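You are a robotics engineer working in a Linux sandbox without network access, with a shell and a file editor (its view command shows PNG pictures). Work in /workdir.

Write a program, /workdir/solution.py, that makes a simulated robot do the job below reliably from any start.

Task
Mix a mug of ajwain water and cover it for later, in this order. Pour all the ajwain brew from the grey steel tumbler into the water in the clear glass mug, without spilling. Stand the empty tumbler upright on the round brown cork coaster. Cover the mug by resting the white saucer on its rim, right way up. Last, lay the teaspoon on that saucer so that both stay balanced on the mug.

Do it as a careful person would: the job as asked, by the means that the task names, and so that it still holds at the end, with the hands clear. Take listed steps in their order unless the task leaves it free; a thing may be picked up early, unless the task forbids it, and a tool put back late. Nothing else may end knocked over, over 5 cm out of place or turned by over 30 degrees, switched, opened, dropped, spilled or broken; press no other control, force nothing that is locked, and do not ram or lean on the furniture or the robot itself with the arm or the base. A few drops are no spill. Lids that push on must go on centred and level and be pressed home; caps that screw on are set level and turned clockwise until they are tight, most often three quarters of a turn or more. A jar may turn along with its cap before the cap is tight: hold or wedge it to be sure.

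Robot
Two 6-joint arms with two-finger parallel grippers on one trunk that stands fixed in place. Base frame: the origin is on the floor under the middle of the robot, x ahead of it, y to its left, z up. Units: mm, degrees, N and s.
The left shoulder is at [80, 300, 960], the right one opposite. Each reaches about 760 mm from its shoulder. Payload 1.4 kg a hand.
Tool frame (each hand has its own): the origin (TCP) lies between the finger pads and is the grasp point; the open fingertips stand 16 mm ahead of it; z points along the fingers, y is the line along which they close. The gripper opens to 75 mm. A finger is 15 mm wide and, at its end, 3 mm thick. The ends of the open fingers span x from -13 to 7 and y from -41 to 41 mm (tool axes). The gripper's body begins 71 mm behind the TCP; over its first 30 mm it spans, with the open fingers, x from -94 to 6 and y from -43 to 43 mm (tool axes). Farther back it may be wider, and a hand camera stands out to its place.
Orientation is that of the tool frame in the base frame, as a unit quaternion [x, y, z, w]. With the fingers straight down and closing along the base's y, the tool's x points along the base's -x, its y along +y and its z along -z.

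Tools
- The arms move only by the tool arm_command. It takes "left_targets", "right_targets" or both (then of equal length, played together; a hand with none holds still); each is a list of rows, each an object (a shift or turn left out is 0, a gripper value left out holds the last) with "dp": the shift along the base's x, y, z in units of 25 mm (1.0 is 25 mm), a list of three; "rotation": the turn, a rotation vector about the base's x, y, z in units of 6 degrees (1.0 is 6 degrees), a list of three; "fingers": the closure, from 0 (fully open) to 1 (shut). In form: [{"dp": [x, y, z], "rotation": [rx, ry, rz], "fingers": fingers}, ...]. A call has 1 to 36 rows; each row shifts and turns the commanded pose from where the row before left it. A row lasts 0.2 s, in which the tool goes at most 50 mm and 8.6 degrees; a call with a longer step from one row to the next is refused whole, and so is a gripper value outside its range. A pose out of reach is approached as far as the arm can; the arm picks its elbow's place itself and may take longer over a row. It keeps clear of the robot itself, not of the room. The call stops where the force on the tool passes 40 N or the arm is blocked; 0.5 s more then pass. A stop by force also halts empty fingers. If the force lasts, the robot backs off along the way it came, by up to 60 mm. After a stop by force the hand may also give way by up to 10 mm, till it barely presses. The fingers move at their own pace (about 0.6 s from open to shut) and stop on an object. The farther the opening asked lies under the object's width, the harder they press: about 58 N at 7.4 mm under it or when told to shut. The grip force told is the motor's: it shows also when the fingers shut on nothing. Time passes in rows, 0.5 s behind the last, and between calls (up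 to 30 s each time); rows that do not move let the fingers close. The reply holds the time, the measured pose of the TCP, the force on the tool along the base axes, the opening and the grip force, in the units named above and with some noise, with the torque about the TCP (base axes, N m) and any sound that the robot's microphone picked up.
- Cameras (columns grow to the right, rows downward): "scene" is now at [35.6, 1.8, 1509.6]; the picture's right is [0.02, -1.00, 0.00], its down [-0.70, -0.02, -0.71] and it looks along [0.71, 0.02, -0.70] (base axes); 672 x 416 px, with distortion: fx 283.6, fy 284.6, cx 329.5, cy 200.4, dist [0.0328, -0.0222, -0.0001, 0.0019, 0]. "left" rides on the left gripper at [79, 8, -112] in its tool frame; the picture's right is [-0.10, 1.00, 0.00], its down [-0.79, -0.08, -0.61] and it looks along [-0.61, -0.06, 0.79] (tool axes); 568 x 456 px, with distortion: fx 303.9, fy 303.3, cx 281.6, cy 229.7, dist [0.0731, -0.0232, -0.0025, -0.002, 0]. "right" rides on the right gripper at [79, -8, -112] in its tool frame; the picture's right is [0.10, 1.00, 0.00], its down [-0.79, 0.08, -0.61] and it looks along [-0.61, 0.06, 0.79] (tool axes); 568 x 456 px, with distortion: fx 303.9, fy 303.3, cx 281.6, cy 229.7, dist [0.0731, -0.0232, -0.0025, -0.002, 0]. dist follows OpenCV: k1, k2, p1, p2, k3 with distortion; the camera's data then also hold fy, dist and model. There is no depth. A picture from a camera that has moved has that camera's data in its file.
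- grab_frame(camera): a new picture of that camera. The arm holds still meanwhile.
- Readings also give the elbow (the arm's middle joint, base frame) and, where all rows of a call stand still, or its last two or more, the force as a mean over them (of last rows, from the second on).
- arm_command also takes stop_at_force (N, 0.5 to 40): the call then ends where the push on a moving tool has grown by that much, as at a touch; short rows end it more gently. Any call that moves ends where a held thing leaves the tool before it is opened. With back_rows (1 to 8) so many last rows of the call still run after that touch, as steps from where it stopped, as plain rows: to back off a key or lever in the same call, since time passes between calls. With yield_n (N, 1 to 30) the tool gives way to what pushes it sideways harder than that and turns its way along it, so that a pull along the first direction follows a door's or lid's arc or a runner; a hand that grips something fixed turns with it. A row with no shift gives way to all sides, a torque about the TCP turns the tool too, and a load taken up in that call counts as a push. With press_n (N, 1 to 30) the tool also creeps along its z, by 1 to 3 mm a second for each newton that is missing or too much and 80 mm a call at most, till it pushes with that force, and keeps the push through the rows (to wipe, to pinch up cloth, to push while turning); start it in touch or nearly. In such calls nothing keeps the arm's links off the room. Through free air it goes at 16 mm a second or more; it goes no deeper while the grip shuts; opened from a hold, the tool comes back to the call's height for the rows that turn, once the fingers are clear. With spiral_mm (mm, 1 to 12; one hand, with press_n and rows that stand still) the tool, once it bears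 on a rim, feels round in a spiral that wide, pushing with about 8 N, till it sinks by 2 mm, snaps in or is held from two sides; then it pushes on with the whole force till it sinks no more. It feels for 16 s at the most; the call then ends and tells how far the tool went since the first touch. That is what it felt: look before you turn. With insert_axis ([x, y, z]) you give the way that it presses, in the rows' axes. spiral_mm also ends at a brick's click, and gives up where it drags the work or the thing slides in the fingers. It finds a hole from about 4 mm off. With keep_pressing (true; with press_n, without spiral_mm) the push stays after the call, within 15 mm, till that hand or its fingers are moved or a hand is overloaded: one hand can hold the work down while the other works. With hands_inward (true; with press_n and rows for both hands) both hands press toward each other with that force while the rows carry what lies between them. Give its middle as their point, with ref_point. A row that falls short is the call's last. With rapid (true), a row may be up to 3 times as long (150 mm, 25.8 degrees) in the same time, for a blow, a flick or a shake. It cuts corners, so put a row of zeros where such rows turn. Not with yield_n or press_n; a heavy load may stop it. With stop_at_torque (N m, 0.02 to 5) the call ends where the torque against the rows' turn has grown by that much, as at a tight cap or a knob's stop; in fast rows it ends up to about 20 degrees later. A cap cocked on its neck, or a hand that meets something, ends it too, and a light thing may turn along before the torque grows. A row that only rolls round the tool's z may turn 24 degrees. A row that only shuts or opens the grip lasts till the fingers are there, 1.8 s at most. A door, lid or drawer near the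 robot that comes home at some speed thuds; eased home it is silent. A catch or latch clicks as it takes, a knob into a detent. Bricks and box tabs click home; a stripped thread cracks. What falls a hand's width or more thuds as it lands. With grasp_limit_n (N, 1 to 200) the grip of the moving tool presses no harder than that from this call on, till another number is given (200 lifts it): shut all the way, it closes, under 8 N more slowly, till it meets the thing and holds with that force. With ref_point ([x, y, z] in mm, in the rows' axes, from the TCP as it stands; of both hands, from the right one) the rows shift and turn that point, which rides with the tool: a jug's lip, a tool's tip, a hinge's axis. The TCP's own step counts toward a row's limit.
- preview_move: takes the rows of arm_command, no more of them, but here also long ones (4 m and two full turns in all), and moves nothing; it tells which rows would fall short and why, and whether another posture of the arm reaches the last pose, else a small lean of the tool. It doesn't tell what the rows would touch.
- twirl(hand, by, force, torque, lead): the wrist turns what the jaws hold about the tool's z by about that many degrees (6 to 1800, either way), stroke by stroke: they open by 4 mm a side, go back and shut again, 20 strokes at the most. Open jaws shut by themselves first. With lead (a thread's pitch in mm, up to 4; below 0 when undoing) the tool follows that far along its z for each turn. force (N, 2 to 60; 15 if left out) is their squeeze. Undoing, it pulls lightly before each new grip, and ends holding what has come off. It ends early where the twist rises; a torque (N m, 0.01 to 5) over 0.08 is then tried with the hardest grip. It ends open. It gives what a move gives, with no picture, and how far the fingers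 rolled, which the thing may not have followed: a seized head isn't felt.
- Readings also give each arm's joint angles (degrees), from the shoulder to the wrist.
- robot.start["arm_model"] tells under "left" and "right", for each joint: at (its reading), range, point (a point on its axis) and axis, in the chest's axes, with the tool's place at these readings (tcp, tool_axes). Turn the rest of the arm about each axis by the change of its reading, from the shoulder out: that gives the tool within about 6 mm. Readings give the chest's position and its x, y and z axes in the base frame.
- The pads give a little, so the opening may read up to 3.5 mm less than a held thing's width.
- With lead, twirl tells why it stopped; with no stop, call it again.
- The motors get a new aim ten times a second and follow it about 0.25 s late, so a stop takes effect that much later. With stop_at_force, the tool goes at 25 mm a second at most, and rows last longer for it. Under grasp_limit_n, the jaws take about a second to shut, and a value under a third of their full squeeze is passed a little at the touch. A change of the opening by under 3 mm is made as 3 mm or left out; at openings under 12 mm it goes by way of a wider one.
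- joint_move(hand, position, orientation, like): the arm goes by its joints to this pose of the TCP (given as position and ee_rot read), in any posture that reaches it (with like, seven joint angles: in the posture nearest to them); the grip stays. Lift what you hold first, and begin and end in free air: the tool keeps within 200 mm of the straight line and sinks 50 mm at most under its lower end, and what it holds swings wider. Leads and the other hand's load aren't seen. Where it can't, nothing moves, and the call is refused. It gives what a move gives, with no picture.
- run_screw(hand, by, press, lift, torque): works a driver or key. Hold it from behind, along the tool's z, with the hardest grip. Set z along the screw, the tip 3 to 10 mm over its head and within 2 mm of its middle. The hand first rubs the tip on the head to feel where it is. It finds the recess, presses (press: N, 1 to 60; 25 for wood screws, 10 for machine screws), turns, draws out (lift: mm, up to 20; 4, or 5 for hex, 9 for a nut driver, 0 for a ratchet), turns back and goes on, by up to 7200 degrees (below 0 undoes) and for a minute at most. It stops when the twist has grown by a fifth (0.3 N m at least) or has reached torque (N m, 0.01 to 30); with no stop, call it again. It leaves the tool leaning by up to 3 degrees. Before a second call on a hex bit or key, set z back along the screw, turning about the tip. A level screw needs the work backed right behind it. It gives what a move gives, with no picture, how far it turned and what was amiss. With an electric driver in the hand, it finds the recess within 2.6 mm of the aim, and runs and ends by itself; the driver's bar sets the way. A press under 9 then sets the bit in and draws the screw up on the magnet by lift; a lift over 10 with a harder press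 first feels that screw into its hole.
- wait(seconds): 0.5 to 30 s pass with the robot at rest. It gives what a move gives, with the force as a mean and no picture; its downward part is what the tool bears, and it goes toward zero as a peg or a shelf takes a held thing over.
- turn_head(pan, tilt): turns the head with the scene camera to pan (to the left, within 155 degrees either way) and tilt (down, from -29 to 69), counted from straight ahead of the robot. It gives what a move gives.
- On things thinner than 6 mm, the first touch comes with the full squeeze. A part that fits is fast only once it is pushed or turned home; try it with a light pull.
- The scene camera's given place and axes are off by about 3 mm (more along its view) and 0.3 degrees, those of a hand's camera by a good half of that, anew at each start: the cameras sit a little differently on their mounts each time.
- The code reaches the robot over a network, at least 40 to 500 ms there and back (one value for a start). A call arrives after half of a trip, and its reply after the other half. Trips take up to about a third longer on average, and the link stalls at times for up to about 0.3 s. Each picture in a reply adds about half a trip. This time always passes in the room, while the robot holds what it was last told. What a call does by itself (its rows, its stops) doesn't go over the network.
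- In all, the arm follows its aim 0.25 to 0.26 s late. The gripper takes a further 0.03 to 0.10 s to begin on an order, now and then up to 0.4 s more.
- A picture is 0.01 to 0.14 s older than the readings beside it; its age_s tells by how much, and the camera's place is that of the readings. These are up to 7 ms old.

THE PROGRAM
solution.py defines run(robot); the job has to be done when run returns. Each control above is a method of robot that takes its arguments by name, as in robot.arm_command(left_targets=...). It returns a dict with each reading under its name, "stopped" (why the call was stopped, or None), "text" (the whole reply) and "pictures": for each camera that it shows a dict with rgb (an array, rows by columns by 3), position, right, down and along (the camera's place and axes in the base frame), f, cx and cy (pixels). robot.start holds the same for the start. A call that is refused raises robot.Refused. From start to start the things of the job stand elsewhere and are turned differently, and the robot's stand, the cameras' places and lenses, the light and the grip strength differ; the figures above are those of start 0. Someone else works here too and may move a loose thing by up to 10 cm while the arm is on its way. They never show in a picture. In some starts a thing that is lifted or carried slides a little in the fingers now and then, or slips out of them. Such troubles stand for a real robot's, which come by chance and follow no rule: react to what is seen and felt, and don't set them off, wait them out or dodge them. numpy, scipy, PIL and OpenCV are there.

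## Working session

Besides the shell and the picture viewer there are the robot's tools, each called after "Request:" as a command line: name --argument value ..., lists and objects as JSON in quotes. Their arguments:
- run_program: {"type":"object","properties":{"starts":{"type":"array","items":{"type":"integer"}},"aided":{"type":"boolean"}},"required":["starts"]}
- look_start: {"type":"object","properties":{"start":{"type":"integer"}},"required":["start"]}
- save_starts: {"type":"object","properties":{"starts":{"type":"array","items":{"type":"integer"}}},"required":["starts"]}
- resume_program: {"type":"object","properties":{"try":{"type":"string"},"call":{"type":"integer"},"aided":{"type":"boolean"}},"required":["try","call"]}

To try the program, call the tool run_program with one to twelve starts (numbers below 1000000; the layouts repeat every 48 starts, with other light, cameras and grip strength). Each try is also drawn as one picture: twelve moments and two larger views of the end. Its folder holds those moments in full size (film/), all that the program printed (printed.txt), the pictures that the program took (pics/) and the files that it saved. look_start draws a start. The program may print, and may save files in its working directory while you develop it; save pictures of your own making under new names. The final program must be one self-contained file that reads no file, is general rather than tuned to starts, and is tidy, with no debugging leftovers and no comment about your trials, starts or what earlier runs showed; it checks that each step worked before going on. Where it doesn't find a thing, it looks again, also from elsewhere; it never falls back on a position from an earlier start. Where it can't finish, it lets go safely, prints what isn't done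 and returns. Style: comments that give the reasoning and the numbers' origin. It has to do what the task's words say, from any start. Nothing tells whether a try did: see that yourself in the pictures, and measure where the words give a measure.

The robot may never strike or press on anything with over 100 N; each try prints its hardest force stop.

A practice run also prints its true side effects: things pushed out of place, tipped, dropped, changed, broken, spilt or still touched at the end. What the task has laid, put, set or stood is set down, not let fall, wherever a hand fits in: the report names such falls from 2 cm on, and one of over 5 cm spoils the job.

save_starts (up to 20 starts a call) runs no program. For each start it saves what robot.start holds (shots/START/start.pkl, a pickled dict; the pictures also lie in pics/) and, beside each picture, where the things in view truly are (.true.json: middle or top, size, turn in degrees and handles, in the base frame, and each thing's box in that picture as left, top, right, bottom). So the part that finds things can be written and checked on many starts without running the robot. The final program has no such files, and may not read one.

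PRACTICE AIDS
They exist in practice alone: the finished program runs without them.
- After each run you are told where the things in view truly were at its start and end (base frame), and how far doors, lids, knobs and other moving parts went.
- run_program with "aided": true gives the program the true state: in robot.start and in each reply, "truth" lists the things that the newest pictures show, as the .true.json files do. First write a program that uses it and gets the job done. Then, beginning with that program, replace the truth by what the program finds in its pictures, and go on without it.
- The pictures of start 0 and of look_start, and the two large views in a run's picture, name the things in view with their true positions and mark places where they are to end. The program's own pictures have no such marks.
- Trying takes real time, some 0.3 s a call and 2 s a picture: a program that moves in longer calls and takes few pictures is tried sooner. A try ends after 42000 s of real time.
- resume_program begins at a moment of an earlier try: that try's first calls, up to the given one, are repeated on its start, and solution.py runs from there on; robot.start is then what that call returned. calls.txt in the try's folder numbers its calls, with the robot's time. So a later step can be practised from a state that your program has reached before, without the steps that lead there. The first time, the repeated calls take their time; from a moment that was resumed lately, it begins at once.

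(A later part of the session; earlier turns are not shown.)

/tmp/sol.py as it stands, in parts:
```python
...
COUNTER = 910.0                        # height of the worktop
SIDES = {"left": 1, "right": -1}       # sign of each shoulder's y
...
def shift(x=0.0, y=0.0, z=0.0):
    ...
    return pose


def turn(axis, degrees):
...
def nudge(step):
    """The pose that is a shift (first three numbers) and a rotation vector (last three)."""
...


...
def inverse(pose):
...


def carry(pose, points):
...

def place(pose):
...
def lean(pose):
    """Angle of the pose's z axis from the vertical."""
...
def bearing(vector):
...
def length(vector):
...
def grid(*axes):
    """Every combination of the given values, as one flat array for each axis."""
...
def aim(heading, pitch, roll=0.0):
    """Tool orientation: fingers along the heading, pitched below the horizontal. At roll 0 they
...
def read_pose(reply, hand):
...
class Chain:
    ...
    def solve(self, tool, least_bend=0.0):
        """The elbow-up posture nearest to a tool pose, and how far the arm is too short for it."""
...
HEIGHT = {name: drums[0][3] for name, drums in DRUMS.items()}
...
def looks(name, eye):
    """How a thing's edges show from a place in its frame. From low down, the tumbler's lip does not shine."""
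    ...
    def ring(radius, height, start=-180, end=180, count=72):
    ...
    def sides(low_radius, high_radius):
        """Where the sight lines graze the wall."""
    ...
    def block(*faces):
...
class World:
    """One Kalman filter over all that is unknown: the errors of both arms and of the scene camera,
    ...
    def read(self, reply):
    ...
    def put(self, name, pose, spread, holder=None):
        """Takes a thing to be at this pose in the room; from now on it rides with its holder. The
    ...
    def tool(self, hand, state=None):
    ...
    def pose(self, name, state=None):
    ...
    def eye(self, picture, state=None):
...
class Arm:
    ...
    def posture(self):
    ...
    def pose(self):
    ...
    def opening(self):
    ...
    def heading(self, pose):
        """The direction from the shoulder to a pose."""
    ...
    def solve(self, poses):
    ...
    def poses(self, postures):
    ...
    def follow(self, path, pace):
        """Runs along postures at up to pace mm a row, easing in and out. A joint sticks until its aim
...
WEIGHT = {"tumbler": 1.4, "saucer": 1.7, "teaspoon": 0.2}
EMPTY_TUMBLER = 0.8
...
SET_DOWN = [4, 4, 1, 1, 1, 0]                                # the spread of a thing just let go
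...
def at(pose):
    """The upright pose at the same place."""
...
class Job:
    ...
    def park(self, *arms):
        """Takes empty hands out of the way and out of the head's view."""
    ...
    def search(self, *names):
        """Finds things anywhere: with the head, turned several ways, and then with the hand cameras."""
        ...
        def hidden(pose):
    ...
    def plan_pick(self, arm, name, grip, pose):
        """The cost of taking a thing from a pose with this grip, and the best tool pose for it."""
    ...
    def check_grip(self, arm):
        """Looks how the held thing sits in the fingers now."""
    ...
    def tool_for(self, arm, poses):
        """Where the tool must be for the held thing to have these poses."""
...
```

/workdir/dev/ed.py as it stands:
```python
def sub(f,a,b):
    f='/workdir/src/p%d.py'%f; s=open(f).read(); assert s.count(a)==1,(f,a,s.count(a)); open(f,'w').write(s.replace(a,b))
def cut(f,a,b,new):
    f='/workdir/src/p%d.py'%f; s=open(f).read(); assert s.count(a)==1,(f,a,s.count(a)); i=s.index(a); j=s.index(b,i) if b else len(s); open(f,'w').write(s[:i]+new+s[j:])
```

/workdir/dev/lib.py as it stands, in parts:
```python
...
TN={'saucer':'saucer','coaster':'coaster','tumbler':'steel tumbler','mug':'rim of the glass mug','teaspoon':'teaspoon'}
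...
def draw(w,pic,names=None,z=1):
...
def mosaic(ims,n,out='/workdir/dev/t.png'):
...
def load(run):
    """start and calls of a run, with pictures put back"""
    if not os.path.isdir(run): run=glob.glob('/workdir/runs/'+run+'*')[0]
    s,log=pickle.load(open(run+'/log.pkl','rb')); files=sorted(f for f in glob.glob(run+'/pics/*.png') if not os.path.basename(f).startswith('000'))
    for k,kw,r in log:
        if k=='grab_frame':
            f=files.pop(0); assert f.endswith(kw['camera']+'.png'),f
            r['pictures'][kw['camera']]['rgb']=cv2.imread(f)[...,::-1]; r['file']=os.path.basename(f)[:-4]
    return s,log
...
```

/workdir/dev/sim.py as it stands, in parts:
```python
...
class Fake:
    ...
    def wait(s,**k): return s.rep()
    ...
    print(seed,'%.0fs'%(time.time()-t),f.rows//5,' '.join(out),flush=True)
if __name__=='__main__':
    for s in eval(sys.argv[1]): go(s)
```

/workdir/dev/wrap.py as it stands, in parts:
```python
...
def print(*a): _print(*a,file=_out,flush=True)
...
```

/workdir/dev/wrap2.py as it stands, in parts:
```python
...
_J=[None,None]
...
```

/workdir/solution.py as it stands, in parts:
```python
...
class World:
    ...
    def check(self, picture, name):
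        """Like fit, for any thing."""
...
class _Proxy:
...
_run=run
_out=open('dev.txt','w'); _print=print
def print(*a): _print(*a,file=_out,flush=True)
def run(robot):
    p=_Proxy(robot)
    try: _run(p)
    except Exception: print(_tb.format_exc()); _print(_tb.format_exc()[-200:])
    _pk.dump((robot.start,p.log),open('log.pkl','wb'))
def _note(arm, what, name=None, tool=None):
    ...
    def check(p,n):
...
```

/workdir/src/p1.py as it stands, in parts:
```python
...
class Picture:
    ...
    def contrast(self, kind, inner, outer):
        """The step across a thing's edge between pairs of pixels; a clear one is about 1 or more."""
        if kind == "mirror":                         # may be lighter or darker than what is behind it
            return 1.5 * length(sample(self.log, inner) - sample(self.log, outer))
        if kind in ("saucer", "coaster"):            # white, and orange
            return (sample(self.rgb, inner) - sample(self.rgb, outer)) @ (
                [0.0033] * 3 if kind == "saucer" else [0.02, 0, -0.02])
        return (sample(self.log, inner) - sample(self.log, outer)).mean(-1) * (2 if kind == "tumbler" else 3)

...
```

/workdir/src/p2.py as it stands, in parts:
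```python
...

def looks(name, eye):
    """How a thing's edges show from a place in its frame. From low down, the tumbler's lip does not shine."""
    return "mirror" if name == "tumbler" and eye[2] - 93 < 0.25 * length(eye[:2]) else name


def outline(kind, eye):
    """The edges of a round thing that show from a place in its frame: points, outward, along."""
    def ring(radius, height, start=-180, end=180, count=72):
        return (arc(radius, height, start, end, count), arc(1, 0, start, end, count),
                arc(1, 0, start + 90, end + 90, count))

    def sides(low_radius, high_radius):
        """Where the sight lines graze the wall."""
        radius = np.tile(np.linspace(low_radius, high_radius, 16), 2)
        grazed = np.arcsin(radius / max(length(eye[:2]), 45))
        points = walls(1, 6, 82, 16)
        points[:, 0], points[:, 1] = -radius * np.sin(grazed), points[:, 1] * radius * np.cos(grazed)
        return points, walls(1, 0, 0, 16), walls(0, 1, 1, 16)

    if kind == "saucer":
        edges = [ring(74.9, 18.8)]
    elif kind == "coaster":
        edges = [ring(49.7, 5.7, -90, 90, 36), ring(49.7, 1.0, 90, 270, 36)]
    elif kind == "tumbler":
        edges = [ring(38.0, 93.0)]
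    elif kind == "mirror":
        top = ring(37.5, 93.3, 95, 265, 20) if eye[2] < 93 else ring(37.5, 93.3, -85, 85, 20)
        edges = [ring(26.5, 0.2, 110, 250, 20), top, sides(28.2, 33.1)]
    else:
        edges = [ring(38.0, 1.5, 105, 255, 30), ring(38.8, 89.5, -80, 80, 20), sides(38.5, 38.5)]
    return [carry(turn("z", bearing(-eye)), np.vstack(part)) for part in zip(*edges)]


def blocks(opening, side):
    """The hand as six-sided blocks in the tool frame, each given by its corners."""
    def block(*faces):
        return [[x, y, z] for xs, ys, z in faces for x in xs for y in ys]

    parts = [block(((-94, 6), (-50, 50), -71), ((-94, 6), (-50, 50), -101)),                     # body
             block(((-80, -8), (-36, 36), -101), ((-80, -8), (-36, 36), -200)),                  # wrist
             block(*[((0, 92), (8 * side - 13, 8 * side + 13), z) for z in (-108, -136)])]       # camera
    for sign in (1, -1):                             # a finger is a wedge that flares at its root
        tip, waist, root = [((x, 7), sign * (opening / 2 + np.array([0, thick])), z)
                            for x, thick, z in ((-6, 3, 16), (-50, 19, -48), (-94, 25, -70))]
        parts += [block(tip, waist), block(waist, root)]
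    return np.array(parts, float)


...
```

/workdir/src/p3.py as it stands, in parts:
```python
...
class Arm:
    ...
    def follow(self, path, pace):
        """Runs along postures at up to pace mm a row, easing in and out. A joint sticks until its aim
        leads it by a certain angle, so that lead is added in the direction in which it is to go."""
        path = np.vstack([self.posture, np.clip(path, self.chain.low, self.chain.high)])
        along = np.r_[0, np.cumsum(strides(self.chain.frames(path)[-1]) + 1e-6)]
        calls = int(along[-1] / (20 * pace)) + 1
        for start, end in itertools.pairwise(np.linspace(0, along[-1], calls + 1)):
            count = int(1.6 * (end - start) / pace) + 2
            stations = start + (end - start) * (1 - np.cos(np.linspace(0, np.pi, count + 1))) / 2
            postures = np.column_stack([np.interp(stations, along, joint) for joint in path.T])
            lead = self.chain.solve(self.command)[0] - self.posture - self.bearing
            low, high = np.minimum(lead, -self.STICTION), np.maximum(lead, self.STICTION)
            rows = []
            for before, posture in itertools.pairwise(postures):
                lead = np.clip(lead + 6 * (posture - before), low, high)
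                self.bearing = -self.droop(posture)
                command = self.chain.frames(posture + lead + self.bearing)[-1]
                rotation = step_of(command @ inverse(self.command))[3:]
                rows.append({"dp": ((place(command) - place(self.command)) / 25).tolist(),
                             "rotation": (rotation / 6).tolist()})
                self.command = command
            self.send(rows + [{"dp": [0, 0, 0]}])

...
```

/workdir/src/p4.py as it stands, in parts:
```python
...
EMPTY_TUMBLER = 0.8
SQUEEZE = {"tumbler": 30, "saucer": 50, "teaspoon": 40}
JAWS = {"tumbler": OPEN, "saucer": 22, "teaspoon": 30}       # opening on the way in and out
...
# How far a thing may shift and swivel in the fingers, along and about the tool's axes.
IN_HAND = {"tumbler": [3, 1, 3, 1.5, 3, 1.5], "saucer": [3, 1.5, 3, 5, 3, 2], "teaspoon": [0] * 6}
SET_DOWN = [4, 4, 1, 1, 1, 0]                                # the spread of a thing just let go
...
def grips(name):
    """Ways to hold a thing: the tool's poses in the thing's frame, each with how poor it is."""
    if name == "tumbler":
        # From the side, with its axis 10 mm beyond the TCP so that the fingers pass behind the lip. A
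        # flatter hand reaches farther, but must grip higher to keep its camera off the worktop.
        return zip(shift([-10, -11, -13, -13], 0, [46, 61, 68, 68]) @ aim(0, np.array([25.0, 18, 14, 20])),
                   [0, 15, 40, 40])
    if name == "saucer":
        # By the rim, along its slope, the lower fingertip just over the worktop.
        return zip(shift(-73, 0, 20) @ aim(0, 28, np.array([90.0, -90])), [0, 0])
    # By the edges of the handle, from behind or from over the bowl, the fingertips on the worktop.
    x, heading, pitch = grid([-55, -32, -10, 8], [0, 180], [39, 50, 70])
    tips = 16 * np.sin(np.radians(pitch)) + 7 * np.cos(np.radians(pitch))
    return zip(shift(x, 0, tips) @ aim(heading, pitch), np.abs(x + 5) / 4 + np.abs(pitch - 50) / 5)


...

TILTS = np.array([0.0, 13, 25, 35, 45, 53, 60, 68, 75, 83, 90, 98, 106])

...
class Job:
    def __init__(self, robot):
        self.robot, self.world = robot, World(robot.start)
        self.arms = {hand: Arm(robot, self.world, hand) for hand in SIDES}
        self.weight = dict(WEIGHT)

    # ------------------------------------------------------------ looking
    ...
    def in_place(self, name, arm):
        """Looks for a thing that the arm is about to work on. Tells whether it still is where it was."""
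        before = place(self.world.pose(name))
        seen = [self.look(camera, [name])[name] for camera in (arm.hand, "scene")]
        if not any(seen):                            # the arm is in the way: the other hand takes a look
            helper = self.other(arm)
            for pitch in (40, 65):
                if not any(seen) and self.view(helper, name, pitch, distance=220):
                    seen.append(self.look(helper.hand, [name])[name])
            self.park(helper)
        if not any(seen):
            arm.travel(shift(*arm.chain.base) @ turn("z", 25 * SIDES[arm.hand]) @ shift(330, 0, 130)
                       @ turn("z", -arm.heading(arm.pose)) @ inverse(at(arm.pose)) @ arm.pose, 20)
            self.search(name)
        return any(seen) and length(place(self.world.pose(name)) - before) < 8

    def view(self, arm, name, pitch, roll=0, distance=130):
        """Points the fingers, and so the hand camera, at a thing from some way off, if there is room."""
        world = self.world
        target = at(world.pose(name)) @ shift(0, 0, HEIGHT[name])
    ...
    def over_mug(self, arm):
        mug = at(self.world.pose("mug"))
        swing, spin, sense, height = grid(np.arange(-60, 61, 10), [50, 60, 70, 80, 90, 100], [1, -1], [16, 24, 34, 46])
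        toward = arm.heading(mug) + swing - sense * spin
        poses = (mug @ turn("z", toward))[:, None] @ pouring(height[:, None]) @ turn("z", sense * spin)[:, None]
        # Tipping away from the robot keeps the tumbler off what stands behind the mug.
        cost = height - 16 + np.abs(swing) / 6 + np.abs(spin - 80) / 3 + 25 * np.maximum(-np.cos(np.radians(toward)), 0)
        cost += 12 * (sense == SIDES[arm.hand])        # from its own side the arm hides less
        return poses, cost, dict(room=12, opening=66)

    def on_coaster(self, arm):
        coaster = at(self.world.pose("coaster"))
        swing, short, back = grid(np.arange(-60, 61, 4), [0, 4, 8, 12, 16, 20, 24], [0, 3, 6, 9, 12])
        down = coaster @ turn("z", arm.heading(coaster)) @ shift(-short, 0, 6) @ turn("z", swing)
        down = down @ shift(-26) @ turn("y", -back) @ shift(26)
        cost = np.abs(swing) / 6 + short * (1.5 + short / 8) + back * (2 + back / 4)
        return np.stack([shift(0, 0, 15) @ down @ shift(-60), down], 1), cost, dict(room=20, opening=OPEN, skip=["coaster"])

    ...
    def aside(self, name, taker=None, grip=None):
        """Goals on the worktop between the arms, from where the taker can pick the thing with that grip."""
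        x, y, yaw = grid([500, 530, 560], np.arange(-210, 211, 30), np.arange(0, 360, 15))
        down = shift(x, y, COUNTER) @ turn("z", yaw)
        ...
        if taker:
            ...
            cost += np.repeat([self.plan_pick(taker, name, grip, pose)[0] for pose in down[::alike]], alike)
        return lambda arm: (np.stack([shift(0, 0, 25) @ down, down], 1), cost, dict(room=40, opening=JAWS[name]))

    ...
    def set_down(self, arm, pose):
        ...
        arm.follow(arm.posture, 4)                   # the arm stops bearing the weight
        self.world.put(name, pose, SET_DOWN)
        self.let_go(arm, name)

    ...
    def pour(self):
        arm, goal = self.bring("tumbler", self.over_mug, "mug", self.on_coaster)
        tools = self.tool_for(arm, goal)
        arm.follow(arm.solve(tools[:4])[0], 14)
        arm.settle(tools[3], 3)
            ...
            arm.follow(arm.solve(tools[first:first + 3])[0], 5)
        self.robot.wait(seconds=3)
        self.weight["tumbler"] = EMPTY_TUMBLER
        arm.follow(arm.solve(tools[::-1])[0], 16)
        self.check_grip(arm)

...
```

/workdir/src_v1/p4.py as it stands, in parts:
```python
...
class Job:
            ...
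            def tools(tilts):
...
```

View /workdir/dev/t.png

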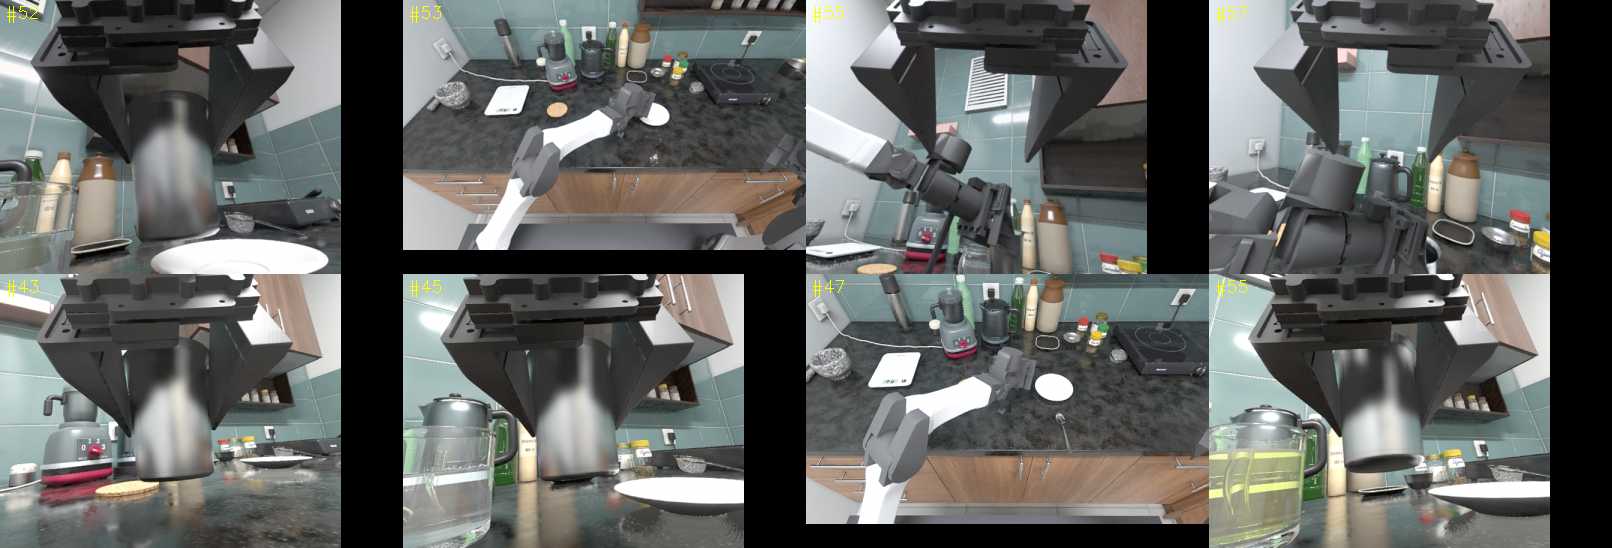

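```bash
cd /workdir/dev; cat > c4.py <<'E'
"""true in-hand pose of a thing over a run"""
from lib import *
s,log=load(sys.argv[1]); name=sys.argv[2]; w=World(s); h=sys.argv[3]
for i,(k,kw,r) in enumerate(log):
    if not isinstance(r,dict): continue
    w.read(r)
    if k=='grab_frame':
        t=[t for t in r['truth'] if t['name']==TN[name]]
        if t and w.opening[h]<70:
            T=w.tool(h); print(i+1,'w',w.opening[h],'in tool',carry(inverse(T),[t[0]['centre']])[0],'tilt',t[0]['tilt'],'pitch %.0f'%(lean(T)-90),t[0]['centre'])
    elif k=='arm_command' and w.opening[h]<70: print(i+1,'   move',len(kw.get(h+'_targets',[])),'w',w.opening[h],r[h+'_grip_force'],place(w.tool(h)).round(),r['stopped'])
E
python c4.py 012_start3 tumbler left; python c4.py 012_start2 tumbler left | grep tool;  python c4.py 012_start0 tumbler left | grep tool | awk 'NR%3==0'; python pic.py 012_start3 3 1 43 46 55
```

```text
39    move 2 w 64.5 29.2 [398. 156. 959.] None
40 w 64.5 in tool [-3.57  2.74 11.83] tilt 2 pitch 23 [410.0, 154.0, 958.0]
41    move 9 w 64.5 28.9 [398. 157. 992.] None
42 w 64.5 in tool [-2.77  1.42 11.87] tilt 2 pitch 23 [410.0, 153.0, 990.0]
43 w 64.5 in tool [-2.77  1.42 11.87] tilt 2 pitch 23 [410.0, 153.0, 990.0]
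44    move 25 w 63.2 28.4 [ 569.  -61. 1000.] None
45 w 63.2 in tool [-3.66  1.09  9.54] tilt 4 pitch 21 [579.0, -64.0, 1000.0]
46 w 63.2 in tool [-3.66  1.09  9.54] tilt 4 pitch 21 [579.0, -64.0, 1000.0]
47 w 63.2 in tool [-3.66  1.09  9.54] tilt 4 pitch 21 [579.0, -64.0, 1000.0]
48    move 21 w 62.4 29.8 [ 587.  -47. 1027.] None
49    move 34 w 62.4 28.4 [ 603.  -31. 1043.] None
50    move 32 w 62.1 28.3 [ 613.  -20. 1062.] None
51    move 32 w 61.8 26.9 [ 619.   -9. 1070.] None
53    move 24 w 61.8 26.3 [ 603.  -32. 1033.] None
54    move 24 w 61.8 26.1 [571. -60. 997.] None
55 w 61.8 in tool [-8.11  4.34 10.05] tilt 6 pitch 16 [584.0, -61.0, 1002.0]
40 w 62.6 in tool [-1.2   5.7  17.11] tilt 3 pitch 23 [458.0, 101.0, 958.0]
42 w 62.6 in tool [-0.48  4.41 17.96] tilt 3 pitch 23 [459.0, 100.0, 990.0]
43 w 62.6 in tool [-0.48  4.41 17.96] tilt 3 pitch 23 [459.0, 100.0, 990.0]
45 w 62.6 in tool [-0.44  3.2  17.06] tilt 1 pitch 21 [544.0, -42.0, 1001.0]
46 w 62.6 in tool [-0.44  3.2  17.06] tilt 1 pitch 21 [544.0, -42.0, 1001.0]
47 w 62.6 in tool [-0.44  3.2  17.06] tilt 1 pitch 21 [544.0, -42.0, 1001.0]
49 w 62.6 in tool [-0.35  3.36 17.62] tilt 1 pitch 21 [545.0, -42.0, 1001.0]
51 w 62.6 in tool [-0.28  2.93 17.24] tilt 1 pitch 21 [545.0, -42.0, 1001.0]
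56 w 62.6 in tool [ 0.7  -4.6  13.78] tilt 2 pitch 22 [371.0, 448.0, 1091.0]
60 w 62.6 in tool [-0.57  3.42 17.2 ] tilt 0 pitch 20 [546.0, -42.0, 1002.0]
61 w 62.6 in tool [-0.57  3.42 17.2 ] tilt 0 pitch 20 [546.0, -42.0, 1002.0]
62 w 62.6 in tool [-0.57  3.42 17.2 ] tilt 0 pitch 20 [546.0, -42.0, 1002.0]
64 w 62.6 in tool [-0.42  3.8  17.89] tilt 0 pitch 20 [547.0, -42.0, 1002.0]
66 w 62.6 in tool [-0.24  3.91 17.67] tilt 0 pitch 20 [547.0, -42.0, 1002.0]
71 w 62.6 in tool [ 0.58 -5.17 14.14] tilt 1 pitch 21 [370.0, 448.0, 1089.0]
75 w 62.6 in tool [-0.05  3.06 16.81] tilt 1 pitch 19 [547.0, -40.0, 1001.0]
76 w 62.6 in tool [-0.05  3.06 16.81] tilt 1 pitch 19 [547.0, -40.0, 1001.0]
77 w 62.6 in tool [-0.05  3.06 16.81] tilt 1 pitch 19 [547.0, -40.0, 1001.0]
79 w 62.6 in tool [-0.32  3.48 17.22] tilt 1 pitch 19 [548.0, -40.0, 1001.0]
81 w 62.6 in tool [-0.28  3.65 17.39] tilt 1 pitch 19 [548.0, -40.0, 1001.0]
86 w 62.6 in tool [ 0.36 -4.47 14.06] tilt 1 pitch 19 [370.0, 449.0, 1092.0]
90 w 62.6 in tool [-0.54  2.88 17.7 ] tilt 1 pitch 20 [546.0, -42.0, 1001.0]
91 w 62.6 in tool [-0.54  2.88 17.7 ] tilt 1 pitch 20 [546.0, -42.0, 1001.0]
92 w 62.6 in tool [-0.54  2.88 17.7 ] tilt 1 pitch 20 [546.0, -42.0, 1001.0]
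94 w 62.6 in tool [ 0.13  2.48 17.32] tilt 1 pitch 20 [546.0, -42.0, 1001.0]
96 w 62.6 in tool [ 0.41  3.2  16.76] tilt 1 pitch 20 [546.0, -41.0, 1001.0]
101 w 62.6 in tool [ 0.78 -4.77 14.47] tilt 1 pitch 20 [369.0, 448.0, 1090.0]
105 w 62.6 in tool [ 0.22  2.43 17.42] tilt 2 pitch 18 [563.0, -56.0, 1000.0]
106 w 62.6 in tool [ 0.22  2.43 17.42] tilt 2 pitch 18 [563.0, -56.0, 1000.0]
107 w 62.6 in tool [ 0.22  2.43 17.42] tilt 2 pitch 18 [563.0, -56.0, 1000.0]
109 w 62.6 in tool [-0.71  2.52 17.73] tilt 2 pitch 18 [564.0, -56.0, 1001.0]
111 w 62.6 in tool [-0.25  2.64 17.6 ] tilt 2 pitch 18 [564.0, -56.0, 1001.0]
116 w 62.6 in tool [ 0.68 -4.78 14.27] tilt 2 pitch 19 [369.0, 450.0, 1092.0]
120 w 62.6 in tool [-0.41  2.74 17.18] tilt 1 pitch 20 [545.0, -41.0, 1001.0]
121 w 62.6 in tool [-0.41  2.74 17.18] tilt 1 pitch 20 [545.0, -41.0, 1001.0]
122 w 62.6 in tool [-0.41  2.74 17.18] tilt 1 pitch 20 [545.0, -41.0, 1001.0]
124 w 62.6 in tool [-0.39  2.96 17.76] tilt 1 pitch 20 [546.0, -41.0, 1001.0]
126 w 62.6 in tool [-0.11  3.77 17.16] tilt 1 pitch 20 [546.0, -40.0, 1001.0]
131 w 62.6 in tool [ 0.31 -4.47 14.78] tilt 1 pitch 20 [369.0, 449.0, 1090.0]
135 w 62.6 in tool [-0.02  2.92 17.56] tilt 1 pitch 19 [545.0, -41.0, 1001.0]
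136 w 62.6 in tool [-0.02  2.92 17.56] tilt 1 pitch 19 [545.0, -41.0, 1001.0]
137 w 62.6 in tool [-0.02  2.92 17.56] tilt 1 pitch 19 [545.0, -41.0, 1001.0]
139 w 62.6 in tool [ 0.54  2.72 17.25] tilt 1 pitch 19 [545.0, -41.0, 1001.0]
141 w 62.6 in tool [-0.53  2.76 17.79] tilt 1 pitch 19 [546.0, -41.0, 1002.0]
146 w 62.6 in tool [ 0.36 -4.68 14.4 ] tilt 1 pitch 19 [369.0, 449.0, 1091.0]
150 w 62.6 in tool [-0.26  3.18 17.01] tilt 2 pitch 19 [563.0, -55.0, 1002.0]
151 w 62.6 in tool [-0.26  3.18 17.01] tilt 2 pitch 19 [563.0, -55.0, 1002.0]
152 w 62.6 in tool [-0.26  3.18 17.01] tilt 2 pitch 19 [563.0, -55.0, 1002.0]
154 w 62.6 in tool [ 0.23  2.79 16.78] tilt 2 pitch 19 [563.0, -55.0, 1002.0]
156 w 62.6 in tool [ 0.45  2.61 16.92] tilt 2 pitch 19 [563.0, -55.0, 1002.0]
161 w 62.6 in tool [ 0.53 -4.55 14.69] tilt 2 pitch 20 [368.0, 449.0, 1092.0]
49 w 64.1 in tool [ 6.3   0.45 19.75] tilt 1 pitch 18 [497.0, 101.0, 989.0]
53 w 64.1 in tool [ 7.56  0.53 19.86] tilt 0 pitch 16 [570.0, -175.0, 1002.0]
62 w 64.1 in tool [ 6.99 -1.03 16.85] tilt 1 pitch 16 [376.0, 443.0, 1073.0]
68 w 64.1 in tool [ 7.48 -0.03 19.89] tilt 2 pitch 14 [572.0, -174.0, 1003.0]
77 w 63.9 in tool [ 6.83 -0.9  17.07] tilt 1 pitch 14 [376.0, 443.0, 1073.0]
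83 w 63.9 in tool [ 7.82  1.11 19.28] tilt 1 pitch 15 [571.0, -172.0, 1000.0]
92 w 63.9 in tool [ 6.74 -0.96 17.07] tilt 1 pitch 15 [377.0, 443.0, 1075.0]
98 w 63.9 in tool [ 7.15  0.56 19.21] tilt 1 pitch 14 [571.0, -172.0, 1000.0]
107 w 63.9 in tool [ 6.91 -0.67 16.89] tilt 1 pitch 15 [376.0, 443.0, 1073.0]
113 w 63.9 in tool [ 7.46  0.88 19.87] tilt 1 pitch 13 [572.0, -173.0, 1001.0]
122 w 63.9 in tool [ 7.14 -0.8  16.4 ] tilt 1 pitch 14 [376.0, 442.0, 1073.0]
128 w 63.9 in tool [ 7.57  1.18 19.05] tilt 1 pitch 14 [572.0, -172.0, 1001.0]
137 w 63.9 in tool [ 7.29 -0.83 17.08] tilt 1 pitch 14 [377.0, 443.0, 1076.0]
143 w 63.9 in tool [ 7.8   1.22 18.86] tilt 1 pitch 13 [571.0, -172.0, 1001.0]
152 w 63.9 in tool [ 7.5  -0.8  16.82] tilt 1 pitch 13 [375.0, 441.0, 1074.0]
158 w 63.9 in tool [ 7.59  0.53 18.44] tilt 1 pitch 12 [572.0, -174.0, 1001.0]
167 w 63.9 in tool [ 7.16 -0.39 15.85] tilt 1 pitch 12 [376.0, 442.0, 1077.0]
```

View /workdir/dev/t.png

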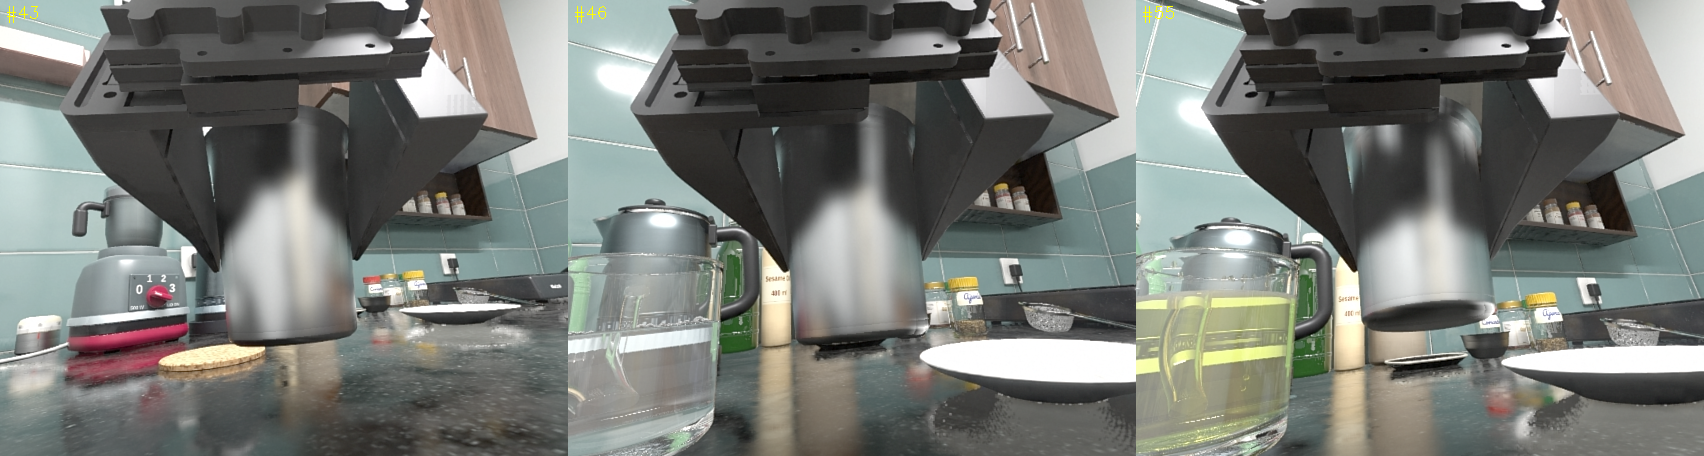

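```bash
cd /workdir/dev; cat > replay.py <<'E'
"""re-runs the program's own code against a logged run, as long as it asks for the same pictures; hook(job,camera,picture,n) is called before each look"""
import lib; from lib import *
import copy
def snapshots(run):
    """uses the run's own solution.py to get the world before each look"""
    run=glob.glob('/workdir/runs/'+run+'*')[0]
    if os.path.exists(run+'/snap.pkl'): return pickle.load(open(run+'/snap.pkl','rb'))
    s,log=load(run); G={}; code=open(run+'/solution.py').read().replace("open('dev.txt','w')","open('/dev/null','w')").replace("_pk.dump((robot.start,p.log),open('log.pkl','wb'))","pass")
    exec(compile(code,run+'/solution.py','exec'),G); out={}
    class R:
        class Refused(Exception): pass
        start=s; i=0
        def __getattr__(me,k):
            def f(**kw):
                k2,kw2,r=log[me.i]; me.i+=1; assert k2==k,(me.i,k,k2); return r
            return f
    r=R(); dev=G['World'].develop
    def develop(w,camera,data):
        out[r.i]=(camera,copy.deepcopy({k:getattr(w,k) for k in ('state','cov','posture','opening','load','anchor','holder')})); return dev(w,camera,data)
    G['World'].develop=develop; G['_print']=lambda *a:0; G['run'](r)
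    pickle.dump(out,open(run+'/snap.pkl','wb')); return out
def views(run,which=None):
    s,log=load(run); sn=snapshots(run)
    for n,(camera,d) in sn.items():
        if which is None or n in which:
            w=World(s); w.__dict__.update(copy.deepcopy(d)); r=log[n-1][2]
            yield n,w,w.develop(camera,r['pictures'][camera]),r
if __name__=='__main__':
    ims=[]
    for a in sys.argv[2:]:
        run,ns=a.split(':')
        for n,w,pic,r in views(run,eval('['+ns+']')):
            o=''
            for m in list(w.anchor):
                w.last=None; f=w.check(pic,m)
                if f is not None: o+=' %s%s%s'%(m[:3],'+' if f else '-','%.2f'%w.last[0] if w.last else '')
            im=draw(w,pic)
            if pic.camera!='scene': im=im[::-1,::-1].copy()
            cv2.putText(im,'%d'%n+o,(5,18),0,.55,(0,255,255),1); ims.append(im)
    mosaic(ims,int(sys.argv[1]))
E
time python replay.py 3 012_start3:43,46,55 012_start0:33,52 012_start2:46
```

```text
Traceback (most recent call last):
  File "/workdir/runs/012_start3/solution.py", line 1200, in run
    try: _run(p)
         ~~~~^^^
  File "/workdir/runs/012_start3/solution.py", line 1165, in run
    job.survey()
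    ~~~~~~~~~~^^
  File "/workdir/runs/012_start3/solution.py", line 942, in survey
    self.search(*DRUMS)
    ~~~~~~~~~~~^^^^^^^^
  File "/workdir/runs/012_start3/solution.py", line 882, in search
    if done("scene"):
       ~~~~^^^^^^^^^
  File "/workdir/runs/012_start3/solution.py", line 875, in done
    seen = self.look(camera, missing)
  File "/workdir/runs/012_start3/solution.py", line 1252, in _look2
    print(o); return out
    ~~~~~^^^
  File "/workdir/runs/012_start3/solution.py", line 1197, in print
    def print(*a): _print(*a,file=_out,flush=True)
                   ~~~~~~^^^^^^^^^^^^^^^^^^^^^^^^^
TypeError: snapshots.<locals>.<lambda>() got an unexpected keyword argument 'file'

During handling of the above exception, another exception occurred:

Traceback (most recent call last):
  File "/workdir/dev/replay.py", line 32, in <module>
    for n,w,pic,r in views(run,eval('['+ns+']')):
                     ~~~~~^^^^^^^^^^^^^^^^^^^^^^
  File "/workdir/dev/replay.py", line 23, in views
    s,log=load(run); sn=snapshots(run)
                        ~~~~~~~~~^^^^^
  File "/workdir/dev/replay.py", line 20, in snapshots
    G['World'].develop=develop; G['_print']=lambda *a:0; G['run'](r)
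                                                         ~~~~~~~~^^^
  File "/workdir/runs/012_start3/solution.py", line 1201, in run
    except Exception: print(_tb.format_exc()); _print(_tb.format_exc()[-200:])
                      ~~~~~^^^^^^^^^^^^^^^^^^
  File "/workdir/runs/012_start3/solution.py", line 1197, in print
    def print(*a): _print(*a,file=_out,flush=True)
                   ~~~~~~^^^^^^^^^^^^^^^^^^^^^^^^^
TypeError: snapshots.<locals>.<lambda>() got an unexpected keyword argument 'file'

real	0m4.325s
user	0m4.361s
sys	0m0.749s
```

View /workdir/dev/t.png

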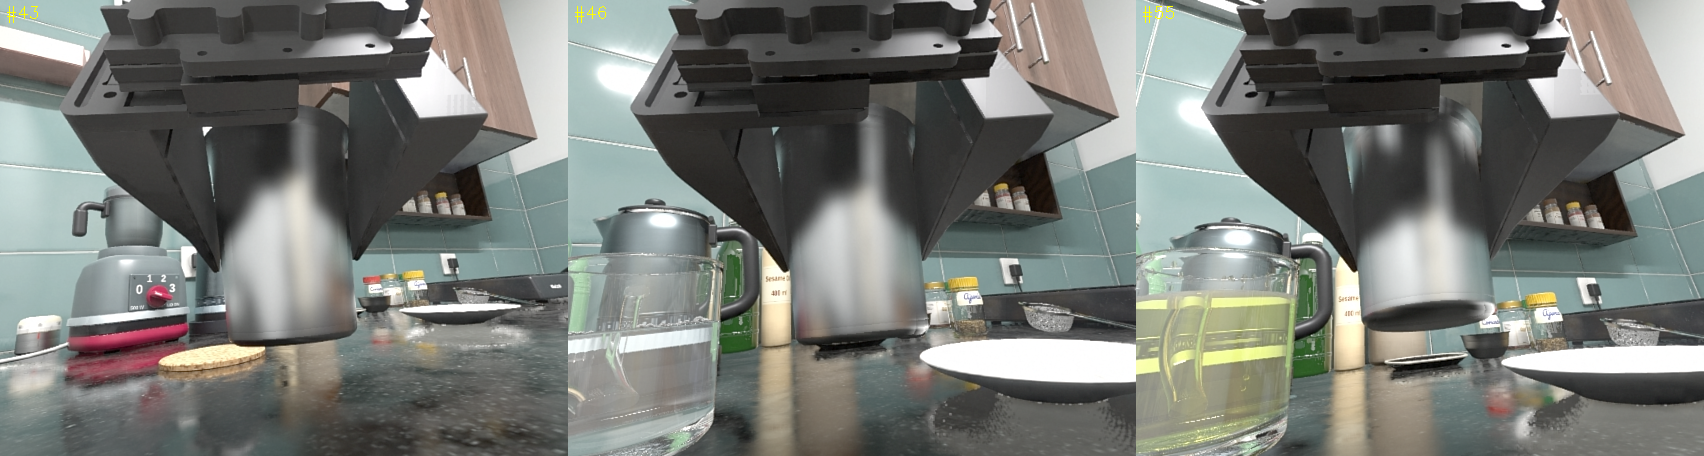

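```bash
cd /workdir/dev; sed -i "s/lambda \*a:0/lambda *a,**k:0/" replay.py; cat >> wrap2.py <<'E'
_dev=World.develop; _snap={}
def _develop(w,camera,data):
    _snap[len(_J[0].robot.log)]=(camera,copy.deepcopy({k:getattr(w,k) for k in ('state','cov','posture','opening','load','anchor','holder')})); return _dev(w,camera,data)
World.develop=_develop
_run2=run
def run(robot):
    _run2(robot); _pk.dump(_snap,open('snap.pkl','wb'))
E
time python replay.py 3 012_start3:43,46,55 012_start0:33,52 012_start2:46 2>&1 | tail -5
```

```text
real	2m15.539s
user	2m39.682s
sys	0m2.346s
```

View /workdir/dev/t.png

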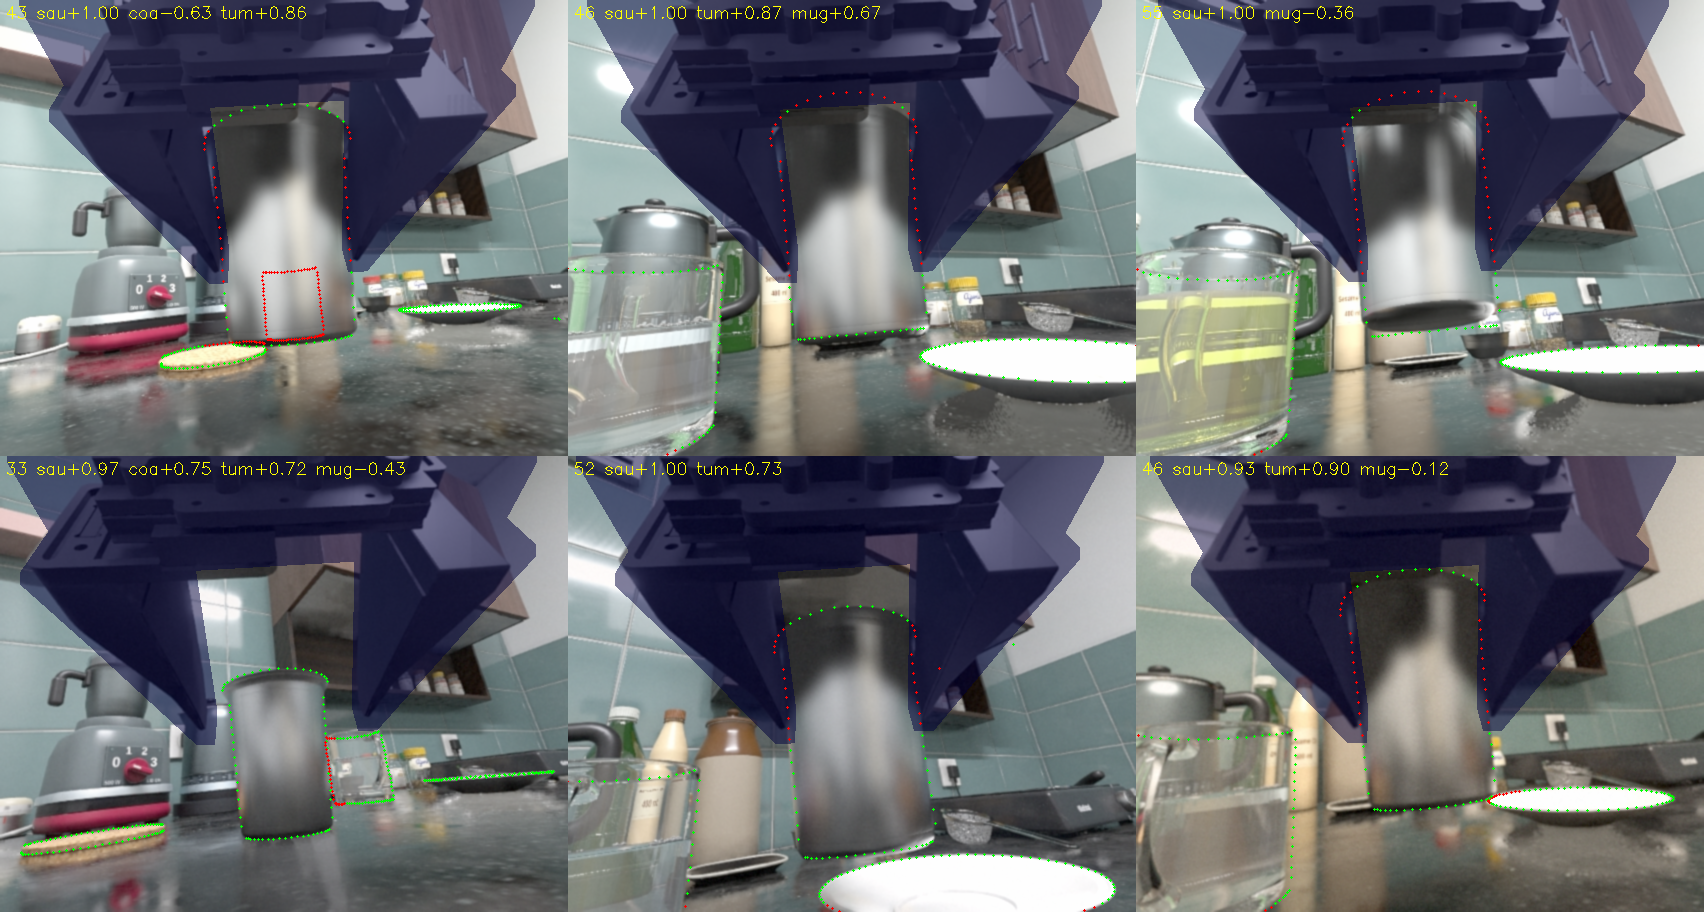

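```bash
cd /workdir/dev; cat > c5.py <<'E'
from lib import *
s,log=load(sys.argv[1]); w=World(s); lo,hi=int(sys.argv[2]),int(sys.argv[3])
cmd={h:read_pose(s,h) for h in SIDES}; prev={h:w.posture[h] for h in SIDES}
for i,(k,kw,r) in enumerate(log):
    if k!='arm_command': continue
    h='left' if 'left_targets' in kw else 'right'; c0=w.chain[h].solve(cmd[h])[0]
    for row in kw[h+'_targets']:
        p=place(cmd[h])+25*np.array(row.get('dp',[0,0,0])); cmd[h]=nudge(np.r_[0,0,0,6*np.array(row.get('rotation',[0,0,0]))])@cmd[h]; cmd[h][:3,3]=p
    w.read(r); q=w.posture[h]; c=w.chain[h].solve(cmd[h])[0]
    if lo<=i+1<=hi: print(i+1,len(kw[h+'_targets']),'dcmd',c-c0,'dq',q-prev[h],'lead',c-q,np.round(r[h+'_position'],1))
    prev[h]=q
E
python c5.py 012_start0 35 45
```

```text
35 4 dcmd [ 0.47  0.52 -1.86  0.37 -0.46  0.51] dq [ 0.53  0.66 -1.21 -0.08 -0.69  0.41] lead [ 0.18  0.3  -0.38 -0.01  0.01  0.15] [430.  132.5 980.7]
36 15 dcmd [ -0.55  14.91 -12.21  -3.28   0.65  -0.62] dq [ -0.22  14.9  -12.03  -3.16   0.29  -0.26] lead [-0.15  0.31 -0.55 -0.13  0.37 -0.21] [486.4 105.9 974.9]
38 3 dcmd [ 0.5  -1.4   1.37  1.3   0.07  0.6 ] dq [ 0.21 -0.1   0.31  0.35  0.29  0.2 ] lead [ 0.14 -0.99  0.5   0.82  0.16  0.2 ] [485.6 109.2 972. ]
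39 3 dcmd [-0.5  -0.29 -0.83  0.17 -0.67 -0.6 ] dq [-0.26 -0.03 -0.19  0.32 -0.44 -0.17] lead [-0.1  -1.25 -0.14  0.66 -0.07 -0.24] [484.3 105.9 972.4]
40 3 dcmd [ 0.5  -0.26  0.49 -1.11  0.6   0.45] dq [ 0.24 -0.61  0.17 -0.27  0.34  0.15] lead [ 0.17 -0.9   0.17 -0.18  0.19  0.07] [485.2 108.8 976.9]
41 3 dcmd [-0.5   1.95 -0.73  0.79 -0.6  -0.45] dq [-0.33  0.81 -0.14  0.05 -0.25 -0.17] lead [-0.01  0.25 -0.41  0.57 -0.16 -0.21] [484.4 105.3 971.5]
42 3 dcmd [ 0.5  -1.4   0.25  0.15  0.6   0.6 ] dq [ 0.39 -0.39 -0.01  0.62  0.23  0.23] lead [ 0.1  -0.76 -0.16  0.1   0.21  0.16] [484.9 109.5 972.3]
43 3 dcmd [-0.5  -0.06  0.32 -1.3  -0.6  -0.6 ] dq [-0.51 -0.16  0.07 -0.59 -0.16 -0.07] lead [ 0.11 -0.66  0.09 -0.61 -0.24 -0.36] [483.7 104.9 975.2]
45 2 dcmd [0. 0. 0. 0. 0. 0.] dq [ 0.02 -0.01 -0.1   0.16  0.06 -0.1 ] lead [ 0.09 -0.65  0.18 -0.78 -0.3  -0.26] [483.9 105.1 975.4]
```

```bash
cd /workdir/dev; python - <<'E'
from ed import *
sub(3,"lead = np.clip(lead + 6 * (posture - before), low, high)","lead = np.clip(lead + 4 * self.STICTION * (posture - before), low, high)   # reversed over half a degree")
sub(1,'''if kind == "mirror":                         # may be lighter or darker than what is behind it''','''if kind.endswith("side"):                    # may be lighter or darker than what is behind it''')
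cut(2,"def looks(name, eye):","def outline",'''def looks(name, eye):
    """How a thing's edges show from a place in its frame: from low down, they do not stand against the worktop."""
    low = name != "saucer" and eye[2] - HEIGHT[name] < 0.25 * length(eye[:2])
    return name + " side" * int(low)


''')
cut(2,'''    if kind == "saucer":
        edges''','''    return [carry(turn("z", bearing(-eye))''','''    def rim(radius, height, near):
        """The near or the far part of a ring."""
        return ring(radius, height, 100, 260, 20) if near else ring(radius, height, -80, 80, 20)

    if kind == "saucer":
        edges = [ring(74.9, 18.8)]
    elif kind == "coaster":
        edges = [ring(49.7, 5.7, -90, 90, 36), ring(49.7, 1.0, 90, 270, 36)]
    elif kind == "coaster side":
        edges = [ring(49.7, 5.7)]
    elif kind == "tumbler":
        edges = [ring(38.0, 93.0)]
    elif kind == "tumbler side":
        edges = [rim(26.5, 0.2, eye[2] > 0), rim(37.5, 93.3, eye[2] < 93), sides(28.2, 33.1)]
    else:
        edges = [ring(38.0, 1.5, 105, 255, 30), rim(38.8, 89.5, eye[2] < 90), sides(38.5, 38.5)]
''')
sub(2,"block(((-94, 6), (-50, 50), -71), ((-94, 6), (-50, 50), -101))","block(((-94, 6), (-50, 50), -65), ((-94, 6), (-50, 50), -101))")
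sub(4,"0, [46, 61, 68, 68]) @ aim(0, np.array([25.0, 18, 14, 20])),\n                   [0, 15, 40, 40])","0, [58, 62, 68, 68]) @ aim(0, np.array([25.0, 18, 14, 20])),\n                   [0, 15, 40, 40])")
sub(4,'"tumbler": [3, 1, 3, 1.5, 3, 1.5]','"tumbler": [3, 1, 3, 1.5, 4, 1.5]')
sub(4,'SQUEEZE = {"tumbler": 30','SQUEEZE = {"tumbler": 18')
sub(4,'''TILTS = np''','''def leaning(name, poses, degrees):
    """Poses in which a thing stands on the edge of its foot, tipped toward its x or back."""
    foot = {"tumbler": 26, "saucer": 40, "teaspoon": 60}[name]
    return shift(0, 0, foot * np.abs(np.sin(np.radians(degrees)))) @ poses @ turn("y", degrees)


TILTS = np''')
cut(4,"        swing, short, back = grid(","        return np.stack([shift(0, 0, 15)",'''        swing, short, tip = grid(np.arange(-60, 61, 4), np.arange(0, 25, 4), np.arange(-12, 13, 3))
        down = coaster @ turn("z", arm.heading(coaster)) @ shift(-short, 0, 6) @ turn("z", swing)
        down = leaning("tumbler", down, tip)
        cost = np.abs(swing) / 6 + short * (1.5 + short / 8) + 2 * np.abs(tip) + tip ** 2 / 4
''')
sub(4,"np.stack([shift(0, 0, 15) @ down @ shift(-60), down], 1)","np.stack([shift(0, 0, 20) @ down @ shift(-60), down], 1)")
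cut(4,"        x, y, yaw = grid([500","        return lambda arm",'''        x, y, yaw, tip = grid([500, 530, 560], np.arange(-210, 211, 30), np.arange(0, 360, 15), [0, 6, 12])
        down = shift(x, y, COUNTER) @ turn("z", yaw)
        cost = (x - 500) / 10 + np.abs(y) / 15 + 4 * tip
        if taker:
            alike = 3 if name == "teaspoon" else 72  # a round thing is the same whichever way it is turned
            cost += np.repeat([self.plan_pick(taker, name, grip, pose)[0] for pose in down[::alike]], alike)
        down = leaning(name, down, tip)
''')
sub(4,'''        # Tipping away from the robot keeps''','''        poses = np.concatenate([poses[:, :1] @ shift(-80), poses], 1)      # from here its camera sees the mug
        # Tipping away from the robot keeps''')
sub(4,"self.world.put(name, pose, SET_DOWN)","self.world.put(name, at(pose) @ turn(\"z\", bearing(pose[:3, 0])), SET_DOWN)")
cut(4,"        tools = self.tool_for(arm, goal)\n        arm.follow(arm.solve(tools[:4])","        self.robot.wait(",'''        arm.follow(arm.solve(self.tool_for(arm, goal[:6]))[0], 14)
        for first in (6, 8, 11):
            self.check_grip(arm)
            self.world.load[arm.hand] = np.interp(TILTS[first + 1], [60, 95], [WEIGHT["tumbler"], EMPTY_TUMBLER])
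            arm.follow(arm.solve(self.tool_for(arm, goal[first:first + 2 + (first > 6)]))[0], 5)
        self.check_grip(arm)
''')
sub(4,"arm.follow(arm.solve(tools[::-1])[0], 16)","arm.follow(arm.solve(self.tool_for(arm, goal[:0:-1]))[0], 16)")
sub(4,'''            self.park(helper)
        if not any(seen):
''','''            self.park(helper)
        if not any(seen) and name in self.hidden:    # it was there all the same when last hidden like this
            self.hidden.remove(name)
            return True
        if not any(seen):
''')
sub(4,'''            self.search(name)
        return any(seen) and length(place(self.world.pose(name)) - before) < 8
''','''            self.search(name)
        still = length(place(self.world.pose(name)) - before) < 8
        if still and not any(seen):
            self.hidden.add(name)
        return still and any(seen)
''')
sub(4,"        self.weight = dict(WEIGHT)\n","        self.weight, self.hidden = dict(WEIGHT), set()\n")
E
python replay.py 4 012_start3:33,43,45,46,55 012_start0:33,49,52 012_start2:33,43,46,61 2>&1 | tail -5; python -c "
import cv2; i=cv2.imread('t.png'); cv2.imwrite('t.png',cv2.resize(i,None,fx=.75,fy=.75,interpolation=cv2.INTER_AREA))"
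```

```text
(no output)
```

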